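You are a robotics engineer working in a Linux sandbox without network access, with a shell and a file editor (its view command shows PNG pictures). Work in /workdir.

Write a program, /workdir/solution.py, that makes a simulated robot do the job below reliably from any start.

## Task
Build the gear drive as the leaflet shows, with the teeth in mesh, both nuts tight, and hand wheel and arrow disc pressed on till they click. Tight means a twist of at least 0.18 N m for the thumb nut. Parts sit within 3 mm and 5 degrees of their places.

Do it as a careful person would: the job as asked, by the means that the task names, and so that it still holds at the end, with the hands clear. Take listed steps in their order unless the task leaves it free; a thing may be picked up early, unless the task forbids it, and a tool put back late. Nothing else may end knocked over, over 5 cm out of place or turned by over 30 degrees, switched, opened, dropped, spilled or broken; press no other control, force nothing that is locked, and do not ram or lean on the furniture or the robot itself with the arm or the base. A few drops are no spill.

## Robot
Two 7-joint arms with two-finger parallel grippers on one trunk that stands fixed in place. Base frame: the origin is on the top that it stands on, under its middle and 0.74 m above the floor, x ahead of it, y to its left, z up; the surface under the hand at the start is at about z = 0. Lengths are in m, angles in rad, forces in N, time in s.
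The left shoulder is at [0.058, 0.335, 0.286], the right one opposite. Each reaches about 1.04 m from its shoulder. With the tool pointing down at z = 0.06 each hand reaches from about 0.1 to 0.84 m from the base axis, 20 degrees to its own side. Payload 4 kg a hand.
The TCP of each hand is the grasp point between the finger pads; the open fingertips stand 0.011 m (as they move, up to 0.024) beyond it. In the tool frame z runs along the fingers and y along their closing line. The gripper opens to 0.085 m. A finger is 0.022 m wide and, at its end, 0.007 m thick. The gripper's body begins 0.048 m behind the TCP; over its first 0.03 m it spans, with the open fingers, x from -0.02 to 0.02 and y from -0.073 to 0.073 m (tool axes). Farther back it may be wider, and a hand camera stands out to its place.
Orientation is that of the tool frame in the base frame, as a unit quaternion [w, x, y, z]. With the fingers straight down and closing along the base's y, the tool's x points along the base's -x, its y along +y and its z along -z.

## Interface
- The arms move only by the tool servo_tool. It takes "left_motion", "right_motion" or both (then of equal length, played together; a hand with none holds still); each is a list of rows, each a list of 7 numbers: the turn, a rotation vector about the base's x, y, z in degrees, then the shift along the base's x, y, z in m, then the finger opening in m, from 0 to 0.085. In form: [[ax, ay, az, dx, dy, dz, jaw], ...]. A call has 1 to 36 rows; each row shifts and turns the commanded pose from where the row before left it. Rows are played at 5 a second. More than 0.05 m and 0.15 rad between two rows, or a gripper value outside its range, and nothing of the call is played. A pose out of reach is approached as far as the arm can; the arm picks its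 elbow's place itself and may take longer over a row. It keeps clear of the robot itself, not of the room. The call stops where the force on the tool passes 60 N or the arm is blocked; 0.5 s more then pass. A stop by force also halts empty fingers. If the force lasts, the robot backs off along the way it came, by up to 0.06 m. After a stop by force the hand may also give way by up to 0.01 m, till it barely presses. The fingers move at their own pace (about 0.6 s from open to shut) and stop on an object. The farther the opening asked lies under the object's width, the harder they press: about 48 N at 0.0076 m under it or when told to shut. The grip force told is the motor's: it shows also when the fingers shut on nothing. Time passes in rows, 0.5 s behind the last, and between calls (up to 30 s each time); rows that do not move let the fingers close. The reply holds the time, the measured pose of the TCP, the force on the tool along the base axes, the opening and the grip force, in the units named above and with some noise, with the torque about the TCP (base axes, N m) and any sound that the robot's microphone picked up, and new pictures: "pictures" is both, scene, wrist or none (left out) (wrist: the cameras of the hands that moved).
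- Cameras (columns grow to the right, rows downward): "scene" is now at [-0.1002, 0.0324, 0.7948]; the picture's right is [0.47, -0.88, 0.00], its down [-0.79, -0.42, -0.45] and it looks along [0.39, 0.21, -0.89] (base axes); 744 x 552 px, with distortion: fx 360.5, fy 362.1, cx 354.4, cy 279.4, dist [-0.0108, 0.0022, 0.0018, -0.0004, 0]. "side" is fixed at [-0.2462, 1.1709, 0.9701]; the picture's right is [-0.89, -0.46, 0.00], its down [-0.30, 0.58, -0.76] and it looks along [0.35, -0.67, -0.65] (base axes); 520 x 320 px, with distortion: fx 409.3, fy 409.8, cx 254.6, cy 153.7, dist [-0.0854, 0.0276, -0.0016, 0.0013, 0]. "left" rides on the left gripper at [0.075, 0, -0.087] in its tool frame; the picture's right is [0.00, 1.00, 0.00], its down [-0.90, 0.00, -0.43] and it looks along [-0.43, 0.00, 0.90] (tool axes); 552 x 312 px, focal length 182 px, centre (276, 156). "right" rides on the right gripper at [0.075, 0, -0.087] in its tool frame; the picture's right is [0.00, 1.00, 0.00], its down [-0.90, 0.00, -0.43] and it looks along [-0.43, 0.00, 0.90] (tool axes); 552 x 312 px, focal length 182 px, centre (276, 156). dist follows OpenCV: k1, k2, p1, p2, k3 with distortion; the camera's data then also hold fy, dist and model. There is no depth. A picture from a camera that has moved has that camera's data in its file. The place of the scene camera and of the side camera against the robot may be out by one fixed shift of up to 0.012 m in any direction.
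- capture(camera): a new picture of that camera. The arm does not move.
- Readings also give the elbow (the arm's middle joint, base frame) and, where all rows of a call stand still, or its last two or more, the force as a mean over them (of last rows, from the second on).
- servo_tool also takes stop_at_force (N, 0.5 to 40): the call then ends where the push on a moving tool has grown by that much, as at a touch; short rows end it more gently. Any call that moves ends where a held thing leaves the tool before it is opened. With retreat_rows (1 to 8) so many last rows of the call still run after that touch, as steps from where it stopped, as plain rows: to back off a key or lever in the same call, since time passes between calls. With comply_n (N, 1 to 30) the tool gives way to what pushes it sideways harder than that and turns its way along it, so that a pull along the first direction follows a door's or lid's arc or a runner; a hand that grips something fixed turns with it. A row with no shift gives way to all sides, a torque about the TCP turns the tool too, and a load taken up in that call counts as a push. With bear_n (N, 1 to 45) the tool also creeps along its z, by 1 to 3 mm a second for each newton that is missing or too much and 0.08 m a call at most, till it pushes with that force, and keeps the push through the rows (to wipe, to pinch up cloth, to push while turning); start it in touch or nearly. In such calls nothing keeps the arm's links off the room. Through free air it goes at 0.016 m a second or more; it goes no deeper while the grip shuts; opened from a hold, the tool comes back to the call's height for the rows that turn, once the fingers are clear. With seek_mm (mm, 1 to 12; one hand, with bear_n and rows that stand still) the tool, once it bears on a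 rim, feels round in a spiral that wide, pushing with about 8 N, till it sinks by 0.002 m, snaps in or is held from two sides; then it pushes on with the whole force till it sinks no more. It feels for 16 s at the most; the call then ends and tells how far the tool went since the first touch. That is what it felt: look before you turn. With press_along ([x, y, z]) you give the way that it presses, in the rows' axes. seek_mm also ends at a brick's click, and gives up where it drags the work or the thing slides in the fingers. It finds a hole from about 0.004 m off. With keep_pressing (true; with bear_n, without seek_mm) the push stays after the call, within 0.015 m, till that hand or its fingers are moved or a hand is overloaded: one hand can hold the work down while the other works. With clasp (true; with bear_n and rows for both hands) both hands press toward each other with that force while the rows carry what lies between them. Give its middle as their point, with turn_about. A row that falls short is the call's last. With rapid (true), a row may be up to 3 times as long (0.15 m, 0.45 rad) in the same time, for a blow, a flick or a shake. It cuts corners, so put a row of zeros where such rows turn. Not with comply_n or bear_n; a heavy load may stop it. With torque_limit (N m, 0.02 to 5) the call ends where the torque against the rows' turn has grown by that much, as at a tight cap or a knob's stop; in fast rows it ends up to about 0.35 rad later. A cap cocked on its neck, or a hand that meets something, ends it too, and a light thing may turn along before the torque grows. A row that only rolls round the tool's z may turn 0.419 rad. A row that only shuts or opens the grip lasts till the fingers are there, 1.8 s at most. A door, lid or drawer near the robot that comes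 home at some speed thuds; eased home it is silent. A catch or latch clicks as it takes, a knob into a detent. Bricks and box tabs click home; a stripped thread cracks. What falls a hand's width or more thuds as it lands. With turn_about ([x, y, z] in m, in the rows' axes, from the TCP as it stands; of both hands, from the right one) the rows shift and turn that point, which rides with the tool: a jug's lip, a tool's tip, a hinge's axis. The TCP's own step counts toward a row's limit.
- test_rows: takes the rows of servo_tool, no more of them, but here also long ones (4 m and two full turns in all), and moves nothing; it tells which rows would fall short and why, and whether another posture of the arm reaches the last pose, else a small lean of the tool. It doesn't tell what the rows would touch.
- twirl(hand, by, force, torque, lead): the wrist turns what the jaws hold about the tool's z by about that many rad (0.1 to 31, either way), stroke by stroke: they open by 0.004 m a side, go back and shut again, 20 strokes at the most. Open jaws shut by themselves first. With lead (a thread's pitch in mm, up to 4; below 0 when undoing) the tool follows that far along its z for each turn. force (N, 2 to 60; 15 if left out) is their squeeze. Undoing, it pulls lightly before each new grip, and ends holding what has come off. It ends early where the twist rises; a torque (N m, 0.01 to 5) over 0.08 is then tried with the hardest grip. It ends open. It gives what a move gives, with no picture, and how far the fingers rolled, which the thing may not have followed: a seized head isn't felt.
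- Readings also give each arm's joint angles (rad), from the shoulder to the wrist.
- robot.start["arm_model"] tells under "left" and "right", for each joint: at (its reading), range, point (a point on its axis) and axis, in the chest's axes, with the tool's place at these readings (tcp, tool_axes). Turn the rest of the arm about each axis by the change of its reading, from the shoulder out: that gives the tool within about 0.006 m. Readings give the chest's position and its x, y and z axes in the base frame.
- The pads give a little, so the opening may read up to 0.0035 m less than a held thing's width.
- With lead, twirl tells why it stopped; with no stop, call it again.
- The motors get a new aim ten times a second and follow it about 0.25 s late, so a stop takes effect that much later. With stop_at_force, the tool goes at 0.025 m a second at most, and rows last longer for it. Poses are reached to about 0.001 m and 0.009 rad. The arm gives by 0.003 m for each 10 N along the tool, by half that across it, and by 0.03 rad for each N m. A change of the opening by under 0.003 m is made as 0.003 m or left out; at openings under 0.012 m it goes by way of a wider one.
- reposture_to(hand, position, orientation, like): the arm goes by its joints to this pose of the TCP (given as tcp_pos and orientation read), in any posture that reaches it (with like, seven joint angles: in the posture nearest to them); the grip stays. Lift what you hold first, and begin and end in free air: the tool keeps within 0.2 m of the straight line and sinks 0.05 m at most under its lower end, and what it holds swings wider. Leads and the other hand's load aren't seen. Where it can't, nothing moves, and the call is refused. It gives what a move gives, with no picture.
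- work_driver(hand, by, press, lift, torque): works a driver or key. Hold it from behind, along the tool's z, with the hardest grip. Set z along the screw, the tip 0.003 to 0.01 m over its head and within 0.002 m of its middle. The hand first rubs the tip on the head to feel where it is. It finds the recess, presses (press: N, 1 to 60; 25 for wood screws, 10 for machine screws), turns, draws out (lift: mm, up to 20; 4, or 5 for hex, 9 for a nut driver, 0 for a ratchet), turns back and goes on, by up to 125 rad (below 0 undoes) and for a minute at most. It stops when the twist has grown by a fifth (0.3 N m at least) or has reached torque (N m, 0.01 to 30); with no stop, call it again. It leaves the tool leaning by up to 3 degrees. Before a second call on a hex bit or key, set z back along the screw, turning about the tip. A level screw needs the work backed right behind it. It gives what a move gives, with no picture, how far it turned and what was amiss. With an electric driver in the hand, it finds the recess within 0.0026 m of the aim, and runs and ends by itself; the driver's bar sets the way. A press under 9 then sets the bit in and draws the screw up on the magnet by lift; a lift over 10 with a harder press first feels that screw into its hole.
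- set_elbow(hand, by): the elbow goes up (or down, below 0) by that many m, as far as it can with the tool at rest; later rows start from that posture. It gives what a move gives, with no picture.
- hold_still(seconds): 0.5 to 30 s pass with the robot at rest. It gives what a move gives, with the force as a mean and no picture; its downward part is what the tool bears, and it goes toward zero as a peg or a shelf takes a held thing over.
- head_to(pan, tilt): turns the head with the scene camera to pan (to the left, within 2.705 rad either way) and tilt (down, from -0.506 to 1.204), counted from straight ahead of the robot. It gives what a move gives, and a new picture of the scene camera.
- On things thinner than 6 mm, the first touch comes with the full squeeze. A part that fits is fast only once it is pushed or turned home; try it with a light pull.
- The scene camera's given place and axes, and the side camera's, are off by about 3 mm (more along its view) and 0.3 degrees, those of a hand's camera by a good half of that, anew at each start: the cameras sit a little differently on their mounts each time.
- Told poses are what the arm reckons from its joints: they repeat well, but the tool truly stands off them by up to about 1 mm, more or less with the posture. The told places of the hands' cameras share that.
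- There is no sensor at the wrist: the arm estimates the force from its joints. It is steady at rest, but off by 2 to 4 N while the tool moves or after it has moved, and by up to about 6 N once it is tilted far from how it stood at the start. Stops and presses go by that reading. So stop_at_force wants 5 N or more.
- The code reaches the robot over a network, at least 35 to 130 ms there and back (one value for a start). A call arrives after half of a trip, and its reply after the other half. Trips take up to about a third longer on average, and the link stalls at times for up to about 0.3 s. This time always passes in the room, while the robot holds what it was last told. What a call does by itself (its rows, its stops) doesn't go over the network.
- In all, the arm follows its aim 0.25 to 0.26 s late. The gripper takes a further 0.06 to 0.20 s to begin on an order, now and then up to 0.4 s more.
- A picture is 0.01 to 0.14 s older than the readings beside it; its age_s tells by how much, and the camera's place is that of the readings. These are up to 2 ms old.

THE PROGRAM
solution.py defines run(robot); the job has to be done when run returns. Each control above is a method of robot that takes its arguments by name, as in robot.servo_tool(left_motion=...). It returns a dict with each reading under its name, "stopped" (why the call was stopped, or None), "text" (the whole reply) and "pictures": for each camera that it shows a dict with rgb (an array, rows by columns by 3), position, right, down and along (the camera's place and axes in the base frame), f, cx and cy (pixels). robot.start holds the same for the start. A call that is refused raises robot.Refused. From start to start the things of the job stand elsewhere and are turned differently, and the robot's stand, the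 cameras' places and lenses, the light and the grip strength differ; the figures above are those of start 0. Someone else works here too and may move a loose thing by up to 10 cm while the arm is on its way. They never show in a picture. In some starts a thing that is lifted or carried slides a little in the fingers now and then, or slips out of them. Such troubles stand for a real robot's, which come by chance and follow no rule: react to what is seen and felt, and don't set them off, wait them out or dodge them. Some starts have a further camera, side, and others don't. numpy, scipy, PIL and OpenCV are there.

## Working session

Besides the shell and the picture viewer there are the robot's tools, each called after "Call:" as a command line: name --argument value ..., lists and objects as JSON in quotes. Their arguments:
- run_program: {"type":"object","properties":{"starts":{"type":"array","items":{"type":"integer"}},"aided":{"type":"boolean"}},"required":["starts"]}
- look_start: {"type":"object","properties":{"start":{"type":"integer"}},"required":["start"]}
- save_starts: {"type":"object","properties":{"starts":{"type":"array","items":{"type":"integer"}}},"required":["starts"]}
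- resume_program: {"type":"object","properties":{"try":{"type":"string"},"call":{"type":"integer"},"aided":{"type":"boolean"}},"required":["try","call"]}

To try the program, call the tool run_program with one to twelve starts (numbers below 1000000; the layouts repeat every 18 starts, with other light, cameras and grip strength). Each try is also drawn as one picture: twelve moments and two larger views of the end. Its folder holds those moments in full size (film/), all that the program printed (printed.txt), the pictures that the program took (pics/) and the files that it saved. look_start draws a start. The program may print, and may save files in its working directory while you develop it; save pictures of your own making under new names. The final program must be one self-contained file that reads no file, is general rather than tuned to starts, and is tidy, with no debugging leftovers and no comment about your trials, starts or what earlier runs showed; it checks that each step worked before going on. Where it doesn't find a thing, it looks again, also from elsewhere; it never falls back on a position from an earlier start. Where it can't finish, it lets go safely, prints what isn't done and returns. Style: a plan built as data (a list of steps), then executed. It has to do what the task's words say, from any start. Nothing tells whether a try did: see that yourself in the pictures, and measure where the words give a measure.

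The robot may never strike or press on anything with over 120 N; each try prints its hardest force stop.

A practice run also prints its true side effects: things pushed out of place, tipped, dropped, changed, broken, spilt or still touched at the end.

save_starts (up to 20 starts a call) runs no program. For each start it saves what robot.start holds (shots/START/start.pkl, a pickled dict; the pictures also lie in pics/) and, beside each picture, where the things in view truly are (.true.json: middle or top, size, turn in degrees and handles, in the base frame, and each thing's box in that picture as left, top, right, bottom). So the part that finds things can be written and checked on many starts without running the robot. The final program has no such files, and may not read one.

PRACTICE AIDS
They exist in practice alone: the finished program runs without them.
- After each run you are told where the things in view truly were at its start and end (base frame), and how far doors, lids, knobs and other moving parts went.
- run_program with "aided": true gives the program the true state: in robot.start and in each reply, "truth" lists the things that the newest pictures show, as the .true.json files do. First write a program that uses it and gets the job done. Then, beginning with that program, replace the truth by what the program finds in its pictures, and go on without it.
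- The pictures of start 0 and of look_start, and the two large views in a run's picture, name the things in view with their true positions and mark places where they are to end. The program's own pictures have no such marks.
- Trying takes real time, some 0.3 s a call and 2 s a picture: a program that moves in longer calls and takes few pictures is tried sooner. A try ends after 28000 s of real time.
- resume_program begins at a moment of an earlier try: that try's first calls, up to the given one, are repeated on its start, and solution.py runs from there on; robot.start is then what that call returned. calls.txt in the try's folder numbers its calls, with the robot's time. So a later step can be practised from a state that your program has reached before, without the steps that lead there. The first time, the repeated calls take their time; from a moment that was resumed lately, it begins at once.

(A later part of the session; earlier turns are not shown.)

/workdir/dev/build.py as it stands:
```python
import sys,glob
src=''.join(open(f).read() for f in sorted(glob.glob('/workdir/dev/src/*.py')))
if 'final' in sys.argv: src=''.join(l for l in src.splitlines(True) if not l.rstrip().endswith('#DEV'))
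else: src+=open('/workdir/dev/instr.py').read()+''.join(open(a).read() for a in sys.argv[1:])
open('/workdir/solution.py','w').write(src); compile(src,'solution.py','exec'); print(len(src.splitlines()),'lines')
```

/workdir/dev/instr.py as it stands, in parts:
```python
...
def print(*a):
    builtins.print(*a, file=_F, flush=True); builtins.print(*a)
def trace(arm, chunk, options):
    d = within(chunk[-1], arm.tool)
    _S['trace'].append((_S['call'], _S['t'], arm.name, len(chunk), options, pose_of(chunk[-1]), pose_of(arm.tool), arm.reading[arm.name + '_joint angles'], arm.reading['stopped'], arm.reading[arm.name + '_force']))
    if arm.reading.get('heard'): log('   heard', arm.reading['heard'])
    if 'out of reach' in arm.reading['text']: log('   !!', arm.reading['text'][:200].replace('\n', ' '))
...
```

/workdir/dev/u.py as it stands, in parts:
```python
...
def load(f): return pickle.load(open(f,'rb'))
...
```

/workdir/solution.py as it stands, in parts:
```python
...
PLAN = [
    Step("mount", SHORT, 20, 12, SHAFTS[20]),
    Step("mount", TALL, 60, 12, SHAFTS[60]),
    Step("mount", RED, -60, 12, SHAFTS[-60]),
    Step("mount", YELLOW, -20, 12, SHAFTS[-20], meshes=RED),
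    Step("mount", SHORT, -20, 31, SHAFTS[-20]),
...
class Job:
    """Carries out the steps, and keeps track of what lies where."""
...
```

View /workdir/tmp/inc.png

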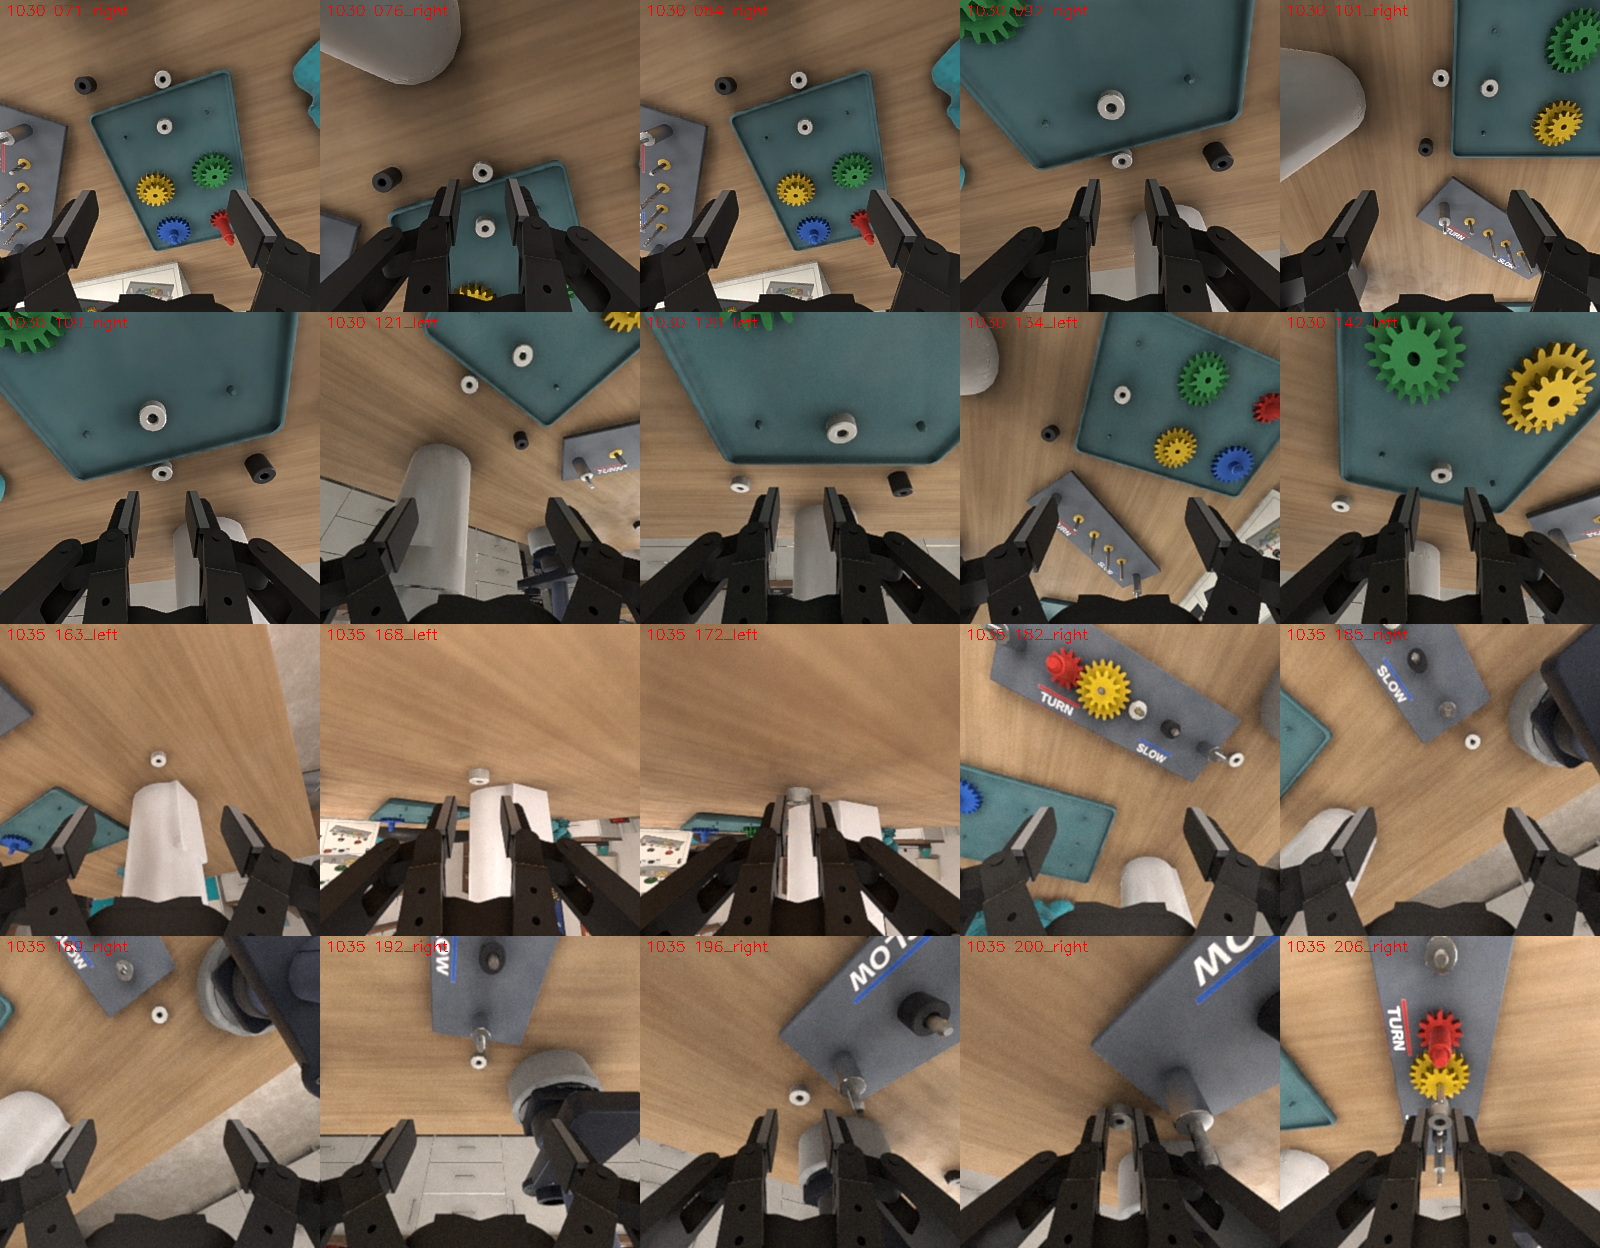

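```bash
cd /workdir; cmp solution.py dev/final_034.py && echo same; cat dev/instr.py; cat dev/rv.py | head -60; cat > dev/first.py <<'E'

PLAN_ALL = list(PLAN)
_do = Job.do
def _do_first(self, step):
    return step is PLAN[0] and _do(self, step)
Job.do = _do_first
E
python dev/build.py dev/first.py
```

```text
same


# ---- DEV instrumentation
import pickle, traceback, time
np.set_printoptions(precision=1, suppress=True, linewidth=200)
_S = dict(t=0, truth=[], n=0, call=0, trace=[])
import builtins
_F = open('log.txt', 'w')
def log(*a): builtins.print(f"[{_S['t']:5.0f} c{_S['call']} p{_S['n']}]", *a, file=_F, flush=True)
def print(*a):
    builtins.print(*a, file=_F, flush=True); builtins.print(*a)
def trace(arm, chunk, options):
    d = within(chunk[-1], arm.tool)
    _S['trace'].append((_S['call'], _S['t'], arm.name, len(chunk), options, pose_of(chunk[-1]), pose_of(arm.tool), arm.reading[arm.name + '_joint angles'], arm.reading['stopped'], arm.reading[arm.name + '_force']))
    if arm.reading.get('heard'): log('   heard', arm.reading['heard'])
    if 'out of reach' in arm.reading['text']: log('   !!', arm.reading['text'][:200].replace('\n', ' '))
def keep(arm, picture, view):
    pickle.dump(dict(pic=picture, arm=arm.name, corr=arm.correction, wood=arm.wood, tool=view.tool, width=arm.width, truth=_S['truth'], bed=arm.bed, load=arm.load and arm.load.name, grip=arm.grip,
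                     who=[f.name for f in traceback.extract_stack()[-6:-2]]), open(f"v{_S['n']:03d}.pkl", 'wb'))
def compare(part, place):
    T = [t for t in _S['truth'] if part.name in t['name']]
    if T:
        c = carry(place, [0, 0, part.height / 2]); t = min(T, key=lambda t: length(c - t['centre']))
        log('   vs truth', (c - t['centre']) / MM, f"spin {wrap(yaw_of(place) - t['yaw'] * DEG, part.symmetry or (TURN if part is BED else 1e-9)) / DEG:.1f} lean {lean_of(place) / DEG:.0f}/{t['tilt']} foot {t['foot_top_z'][0]}")
class _Robot:
    def __init__(s, r): s.r = r; s.start = r.start; s.Refused = r.Refused
    def __getattr__(s, k):
        def f(**kw):
            d = getattr(s.r, k)(**kw); _S['call'] += 1
            _S['t'] = d.get('time_s', _S['t'])
            if k == 'capture':
                _S['n'] += 1; _S['truth'] = d.get('truth', [])
                if kw['camera'] in ('scene', 'side'): pickle.dump(dict(pic=d['pictures'][kw['camera']], arm=None, truth=_S['truth'], who=['scene']), open(f"v{_S['n']:03d}.pkl", 'wb'))
            return d
        return f
_run = run
def run(robot):
    t0 = time.time(); c0 = time.process_time()
    try: _run(_Robot(robot))
    finally:
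        pickle.dump(_S['trace'], open('trace.pkl', 'wb')); log(f'real {time.time() - t0:.0f} s, cpu {time.process_time() - c0:.0f} s')
import sys,glob,pickle
sys.path.insert(0,'/workdir/dev')
from u import tile
exec(''.join(open(f).read() for f in sorted(glob.glob('/workdir/dev/src/*.py'))))
np.set_printoptions(precision=2, suppress=True, linewidth=200)
VERB=False
def log(*a):
    if VERB: print(*a)
def compare(*a): pass
PARTS={s.name:s for s in (BED,SHORT,TALL,RED,YELLOW,GREEN,BLUE,BAR,NUT,WHEEL,DISC)}
def rundir(run): return f'/workdir/runs/{run}'
def rv(run,n):
    d=pickle.load(open(f'{rundir(run)}/v{n:03d}.pkl','rb'))
    v=View(d['pic'],d.get('corr',np.eye(4)),d.get('wood',(0.21,-0.28,0) if d['arm'] else (-1,1,0))); v.d=d; v.raw=d['pic']['rgb']
    if d['arm']:
        v.tool=d['tool']; m=np.zeros(v.hidden.shape,np.uint8)
        for b in gripper_blocks(d['width']): cv2.fillConvexPoly(m,cv2.convexHull(np.int32(v.project(carry(v.tool,b)).round())),1)
        v.hidden=m>0
    return v
def truth(v,part): return [frame(*t['centre'][:2],t['foot_top_z'][0],t['yaw']*DEG) for t in v.d['truth'] if part.name in t['name']]
def overlay(v,shape,place,size=300,others=(),pad=10):
    P,W=shape.edges(carry(np.linalg.inv(place),v.eye),v.focal[0]); P=carry(place,P); q=v.project(P)
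    ok=v.read(~v.covered(others),P[None])[0]>0.9
    qq=q[ok] if ok.sum()>3 else q
    c=(qq.min(0)+qq.max(0))/2; r=(qq.max(0)-qq.min(0)).max()/2+pad; s=size/2/r
    im=cv2.warpAffine(np.uint8(255*(v.raw[...,::-1]/255)**0.7),np.array([[s,0,size/2-s*c[0]],[0,s,size/2-s*c[1]]]),(size,size),flags=cv2.INTER_CUBIC)
    for a in q[ok]: cv2.circle(im,tuple(np.int32(((a-c)*s+size/2)*16)),14,(255,0,255),-1,cv2.LINE_AA,4)
    return im
import re
def step_parts(run):
    """picture number -> part of the current step"""
    out={}; cur=None
    for l in open(rundir(run)+'/log.txt'):
        m=re.match(r'\[ *\d+ c\d+ p(\d+)\] == \w+ the (.*) at',l)
        if m: out[int(m[1])+1]=PARTS[m[2]]
    res={}
    for n in range(1,len(glob.glob(rundir(run)+'/v*.pkl'))+1):
        cur=out.get(n,cur); res[n]=cur
    return res
def tagged(run,tag):
    return [int(re.match(r'\[ *\d+ c\d+ p(\d+)\]',l)[1]) for l in open(rundir(run)+'/log.txt') if re.match(r'\[[^]]*\] +'+tag,l)]
def truth_t(v,part): 
    T=[t for t in v.d['truth'] if part.name in t['name']]
    return min(T,key=lambda t:length(t['centre'][:2]-carry(v.tool,[0,0,0.04])[:2])) if T else None
def tframe(t): return frame(*t['centre'][:2],t['foot_top_z'][0],t['yaw']*DEG)
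1751 lines
```

Call:
run_program --starts '[1030]' --aided true

```text
start 1030: the program ran to its end; ended at 198 s after 103 calls; force stops 0; side effects: none; picture: runs/036_start1030/film.png
truly, at the start (base frame, m): gear drive bed middle [0.284, 0.111, 0.031], turned -38.0 degrees; red pinion middle [0.415, 0.38, 0.03], turned -90.0 degrees; yellow double gear middle [0.33, 0.3, 0.015], turned -90.0 degrees; green double gear middle [0.325, 0.382, 0.015], turned -90.0 degrees; blue gear middle [0.415, 0.302, 0.02], turned -90.0 degrees; short spacer middle [0.195, 0.354, 0.005], turned 65.0 degrees; short spacer middle [0.245, 0.34, 0.01], turned -90.0 degrees; tall spacer middle [0.175, 0.271, 0.01], turned 36.0 degrees; bridge bar middle [0.345, -0.246, 0.016], turned 0.0 degrees; thumb nut middle [0.163, -0.119, 0.008], turned -116.0 degrees; thumb nut middle [0.223, -0.179, 0.013], turned 31.0 degrees; orange hand wheel middle [0.385, -0.156, 0.02], turned -46.0 degrees; black arrow disc middle [0.304, -0.189, 0.011], turned -169.0 degrees; gear drive leaflet middle [0.598, 0.075, 0.133], turned -90.0 degrees; teal t-shirt middle [0.292, 0.638, 0.044], its own corners (two of the hem, then the upper outer ends) [[0.198, 0.63, 0.003], [0.302, 0.656, 0.002], [0.211, 0.509, 0.012], [0.223, 0.697, 0.001]], the middle of its top edge [0.402, 0.606, 0.005], 12% lying open; fittings tray middle [0.345, -0.19, 0.007], turned -90.0 degrees
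truly, at the end (base frame, m): gear drive bed middle [0.284, 0.111, 0.031], turned -38.0 degrees; red pinion middle [0.416, 0.38, 0.03], turned -90.0 degrees; yellow double gear middle [0.33, 0.3, 0.015], turned -90.0 degrees; green double gear middle [0.326, 0.382, 0.015], turned -90.0 degrees; blue gear middle [0.415, 0.302, 0.02], turned -90.0 degrees; short spacer middle [0.3, 0.099, 0.017], turned 46.0 degrees; short spacer middle [0.245, 0.34, 0.01], turned -90.0 degrees; tall spacer middle [0.175, 0.271, 0.01], turned 36.0 degrees; bridge bar middle [0.345, -0.246, 0.016], turned 0.0 degrees; thumb nut middle [0.163, -0.119, 0.008], turned -116.0 degrees; thumb nut middle [0.223, -0.179, 0.013], turned 31.0 degrees; orange hand wheel middle [0.385, -0.156, 0.02], turned -46.0 degrees; black arrow disc middle [0.304, -0.189, 0.011], turned -169.0 degrees; teal t-shirt middle [0.292, 0.638, 0.044], its own corners (two of the hem, then the upper outer ends) [[0.198, 0.63, 0.003], [0.302, 0.656, 0.002], [0.211, 0.509, 0.012], [0.223, 0.697, 0.001]], the middle of its top edge [0.402, 0.606, 0.005], 12% lying open
mount the short spacer at +20 mm: the fingers did not close on the short spacer
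mount the short spacer at +20 mm: the fingers did not close on the short spacer
Not done: mount the tall spacer at +60 mm; mount the red pinion at -60 mm; mount the yellow double gear at -20 mm; mount the short spacer at -20 mm; mount the green double gear at +20 mm; mount the blue gear at +60 mm; mount the bridge bar at +0 mm; mount the thumb nut at -110 mm; tighten the thumb nut at -110 mm; mount the thumb nut at +110 mm; tighten the thumb nut at +110 mm; mount the hand wheel at -60 mm; press the hand wheel at -60 mm; mount the arrow disc at +60 mm; press the arrow disc at +60 mm
```

```bash
cd /workdir; cp dev/final_034.py solution.py; cut -c1-170 runs/036_start1030/log.txt | sed -n 1,90p; python - <<'E'
import pickle,numpy as np
np.set_printoptions(precision=4,suppress=True,linewidth=200)
for t in pickle.load(open('runs/036_start1030/trace.pkl','rb')):
    if t[6][2]<0.06: print(t[0],t[2],t[3],t[4],t[5],t[6],str(t[8])[:50],t[9])
E
```

```text
[    0 c0 p0]    leaflet [502.5  76. ] 0.0
[    0 c0 p0] == mount the short spacer at +20 mm
[    0 c0 p0]    hits 0.6 []
[    0 c0 p0]    hits 0.6 []
[   13 c4 p0]    unwinding right [-0.309, 0.391, 1.29, 1.681, -0.382, 1.365, 0.442]
[   17 c8 p3]    leaflet [502.5  76. ] 0.0
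[   17 c8 p3]    hits 0.55 [(0.88, 284, 114), (0.48, 309, 821), (0.46, -113, 395), (0.43, 753, -381), (0.4, -114, -401)]
[   17 c8 p3]    hits 0.6 [(0.74, 194, 358), (0.65, -93, 522), (0.64, 246, 346), (0.41, -83, 453), (0.41, 233, -247)]
[   37 c10 p3]    at right [264.5  89.2 133.5] [232.   0.] cost 0.32 room 0.035
[   37 c11 p4]    bed [285.  108.    4.5] -37.799079845940355 0.6240154704830234 [np.float32(-0.011266097), np.float32(1.2580211)]
[   40 c13 p4]    at right [237.  145.5 120. ] [-127.8    0. ] cost 0.00 room 0.035
[   43 c16 p5]    at right [331.8  71.9 120. ] [-127.8    0. ] cost 0.00 room 0.035
[   49 c19 p6]    at right [332.8  70.4 120. ] [394.2   0. ] cost 1.05 room 0.035
[   49 c20 p7]    elbow right [0.326, 1.021, -1.274, 1.62, 1.011, 1.292, 1.955]
[   54 c23 p7]    at right [238. 144. 120.] [394.2   0. ] cost 0.63 room 0.035
[   54 c24 p8]    calibrated right [-2.6 -3.5  3.3] [0.  0.1 0.1] share 0.62
[   54 c24 p8]    vs truth [ 0.4  0.2 -0.5] spin 0.1 lean 0/0 foot 0.0
[   60 c26 p8]    at right [257.8 337.3 140. ] [342.   0.] cost 0.27 room 0.035
[   60 c27 p9]    near [(0.78, 194, 353, 2), (0.75, 196, 353, 2)]
[   60 c27 p9]    resting level 0.0 flat 0.81 free 0.91 lean 9.0 [ 1.3 -0.6 -2. ]
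[   60 c27 p9]    another way
[   70 c30 p9]    unwinding right [-0.414, 0.311, 1.082, 1.681, -0.284, 1.319, 0.325]
[   80 c33 p9]    at left [304.4 136.6 133.5] [52.1  0. ] cost 0.42 room 0.035
[   80 c34 p10]    bed [283.5 112.4   2.5] -37.94367025004151 0.6173663702954656 [np.float32(1.3240676), np.float32(-0.013969533)]
[   84 c36 p10]    at left [236.3 149.3 120. ] [52.1  0. ] cost 0.00 room 0.035
[   86 c39 p11]    at left [331.   75.5 120. ] [52.1  0. ] cost 0.00 room 0.035
[   92 c42 p12]    at left [330.6  75.6 120. ] [232.1   0. ] cost 0.47 room 0.035
[   94 c45 p13]    at left [236.  149.4 120. ] [232.1   0. ] cost 0.00 room 0.035
[   94 c46 p14]    calibrated left [-1.6 -1.4  2.2] [0.  0.1 0. ] share 0.59
[   94 c46 p14]    vs truth [ 0.5  0.4 -0.5] spin 0.1 lean 0/0 foot 0.0
[  101 c48 p14]    at left [182.1 343.8 154.7] [216.  20.] cost 2.31 room 0.035
[  101 c49 p15]    near [(0.79, 245, 338, 2)]
[  101 c49 p15]    resting level 0.0 flat 0.65 free 0.84 lean 22.2 [-2.7 -2.1  1.3]
[  101 c49 p15]    another way
[  115 c54 p15]    at right [259.9 332.4 140. ] [342.   0.] cost 0.47 room 0.035
[  115 c55 p16]    near [(0.8, 195, 353, 2), (0.77, 195, 353, 2), (0.73, 247, 338, 2)]
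[  115 c55 p16]    resting level 0.0 flat 0.74 free 0.92 lean 2.2 [0.1 0.  0.4]
[  120 c58 p16]    at right [204.7 350.5  65.1] [342. -15.] cost 6.25 room 0.035
[  120 c59 p17]    again [-0.7  0.1] share 0.70
[  120 c59 p17]    resting level 0.0 flat 0.70 free 0.81 lean 6.4 [ 1.2 -0.4 -2.8]
[  120 c59 p17]    vs truth [ 0.8 -0.7 -0.5] spin -0.0 lean 0/0 foot 0.0
mount the short spacer at +20 mm: the fingers did not close on the short spacer
[  127 c63 p17] == mount the short spacer at +20 mm
[  130 c66 p17]    at right [259.7 331.7 140. ] [342.   0.] cost 0.13 room 0.035
[  130 c67 p18]    near [(0.81, 192, 347, 2), (0.8, 188, 344, 11), (0.77, 249, 336, 11)]
[  141 c69 p18]    at right [201.3 328.  120. ] [108.  20.] cost 1.13 room 0.035
[  141 c70 p19]    attitude 1 likeness 0.86 share 0.81 low -0.6
[  141 c70 p19]    attitude 90 likeness 0.77 share 0.47 low -3.4
[  141 c70 p19]    resting level 0.0 flat 0.81 free 0.83 lean 0.4 [ 0.   0.1 -0.3]
[  148 c73 p19]    at right [202.8 345.4  64.8] [162.  15.] cost 5.63 room 0.035
[  148 c74 p20]    again [0.6 0.1] share 0.65
[  148 c74 p20]    resting level 0.0 flat 0.75 free 0.76 lean 1.4 [ 0.1  0.2 -0.2]
[  148 c74 p20]    vs truth [ 0.2 -0.6 -0.7] spin 0.0 lean 0/0 foot 0.0
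mount the short spacer at +20 mm: the fingers did not close on the short spacer
[  154 c77 p20] == mount the short spacer at +20 mm
[  159 c80 p20]    at right [193.3 281.1 136.9] [270.   0.] cost 0.42 room 0.035
[  159 c81 p21]    near [(0.8, 188, 351, 11), (0.78, 193, 351, 2), (0.76, 249, 336, 11), (0.75, 195, 351, 2)]
[  166 c83 p21]    at right [204.4 356.2 120. ] [198.   0.] cost 1.06 room 0.035
[  166 c84 p22]    attitude 0 likeness 0.84 share 0.75 low -1.4
[  166 c84 p22]    attitude 90 likeness 0.77 share 0.43 low -1.5
[  166 c84 p22]    resting level 0.0 flat 0.75 free 0.79 lean 1.3 [-0.  -0.3 -0.4]
[  172 c87 p22]    at right [202.8 349.   64.7] [162.  15.] cost 4.08 room 0.035
[  172 c88 p23]    again [ 0.8 -0.1] share 0.71
[  172 c88 p23]    resting level 0.0 flat 0.72 free 0.74 lean 1.5 [-0.3  0.1 -0.4]
[  172 c88 p23]    vs truth [ 0.2 -0.2 -1.1] spin -0.0 lean 0/0 foot 0.0
[  176 c91 p24]    grip [ 7.9  0.  29.5] [ 8.1 -0.2 29.6] w 0.0179
[  183 c95 p24]    at right [299.9  98.9  92.7] [142.2  14.9] cost 0.05 room 0.035
[  183 c96 p25]    grip check [0.1 0.4 0. ] 0.0 w 0.0179 share 0.69 slid [0.  0.3 0.2] 0.66
[  183 c96 p25]    vs truth [ 0.5 -0.2 -1.2] spin -0.0 lean 0/0 foot 0.063
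[  183 c96 p25]    bed check [ 0.5 -0.4] 0.04 share 0.55
[  189 c98 p25]    lowered gap -0.5 [0.  0.1]
[  191 c101 p26]    inspect [ 0.1  0.  -1.2] -0.0 share 0.58 0.52
[  191 c101 p26]    vs truth [ 0.4 -0.4 -1.2] spin 0.0 lean 0/0 foot 0.012
Not done: mount the tall spacer at +60 mm; mount the red pinion at -60 mm; mount the yellow double gear at -20 mm; mount the short spacer at -20 mm; mount the green doubl
[  198 c103 p26] real 205 s, cpu 35 s
60 right 12 {'stop_at_force': 7} [ 0.1958  0.3533  0.0309 -0.3139 -0.2618] [ 0.1974  0.3533  0.0356 -0.3127 -0.2648] stopped in row 12 (right hand): the force on the t [0.6, -0.9, 3.2]
61 right 2 {'stop_at_force': 9} [ 0.1958  0.3533  0.0309 -0.3139 -0.2618] [ 0.1976  0.3541  0.0353 -0.3187 -0.2608] None [1.8, -2.0, 8.9]
62 right 1 {} [ 0.1958  0.3533  0.0309 -0.3139 -0.2618] [ 0.1973  0.3546  0.0354 -0.3204 -0.2565] None [1.3, -0.1, 5.6]
63 right 1 {} [ 0.1958  0.3533  0.0309 -0.3139 -0.2618] [ 0.1972  0.3546  0.0355 -0.3185 -0.2566] None [-1.5, -0.4, 1.0]
75 right 12 {'stop_at_force': 7} [0.1942 0.3484 0.0306 2.8275 0.2618] [0.196  0.3504 0.035  2.8249 0.2589] None [1.8, -1.9, 7.5]
76 right 1 {} [0.1942 0.3484 0.0306 2.8275 0.2618] [0.1952 0.3496 0.0351 2.8223 0.2575] None [1.2, -0.6, 6.6]
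77 right 1 {} [0.1942 0.3484 0.0306 2.8275 0.2618] [0.195  0.3494 0.0351 2.8226 0.2572] None [0.7, 0.6, 0.4]
89 right 12 {'stop_at_force': 7} [0.1942 0.3518 0.0303 2.8277 0.2618] [0.1936 0.3527 0.0298 2.8291 0.2626] None [0.0, 1.0, 2.2]
90 right 1 {} [0.1942 0.3518 0.0303 2.8277 0.2618] [0.1942 0.3524 0.0297 2.8291 0.2626] None [0.2, 0.5, 1.5]
98 right 19 {'stop_at_force': 7} [0.3    0.099  0.038  2.4828 0.2597] [0.3001 0.099  0.0422 2.4823 0.2582] stopped in row 19 (right hand): the force on the t [0.8, -0.4, 2.2]
99 right 1 {} [0.3001 0.099  0.0422 2.4823 0.2582] [0.3001 0.099  0.0421 2.4823 0.2582] None [0.8, -0.2, 1.7]
```

```bash
cd /workdir; cmp solution.py dev/final_034.py && cmp solution.py runs/035_start1012/solution.py && echo "same as the tested file"; grep -n -E "#DEV|pickle|open\(|truth|traceback" solution.py; grep -n -E "^(import|from) " solution.py; grep -n "print(" solution.py
```

```text
same as the tested file
7:import itertools
8:from contextlib import suppress
9:from dataclasses import dataclass
11:import cv2
12:import numpy as np
13:from scipy.spatial.transform import Rotation
1071:                print(f"{step}: {why}")
1091:                print(f"clearing the hands: {why}")
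1673:    print("Not done: " + "; ".join(map(str, steps)) if steps else "The gear drive is built.")
```

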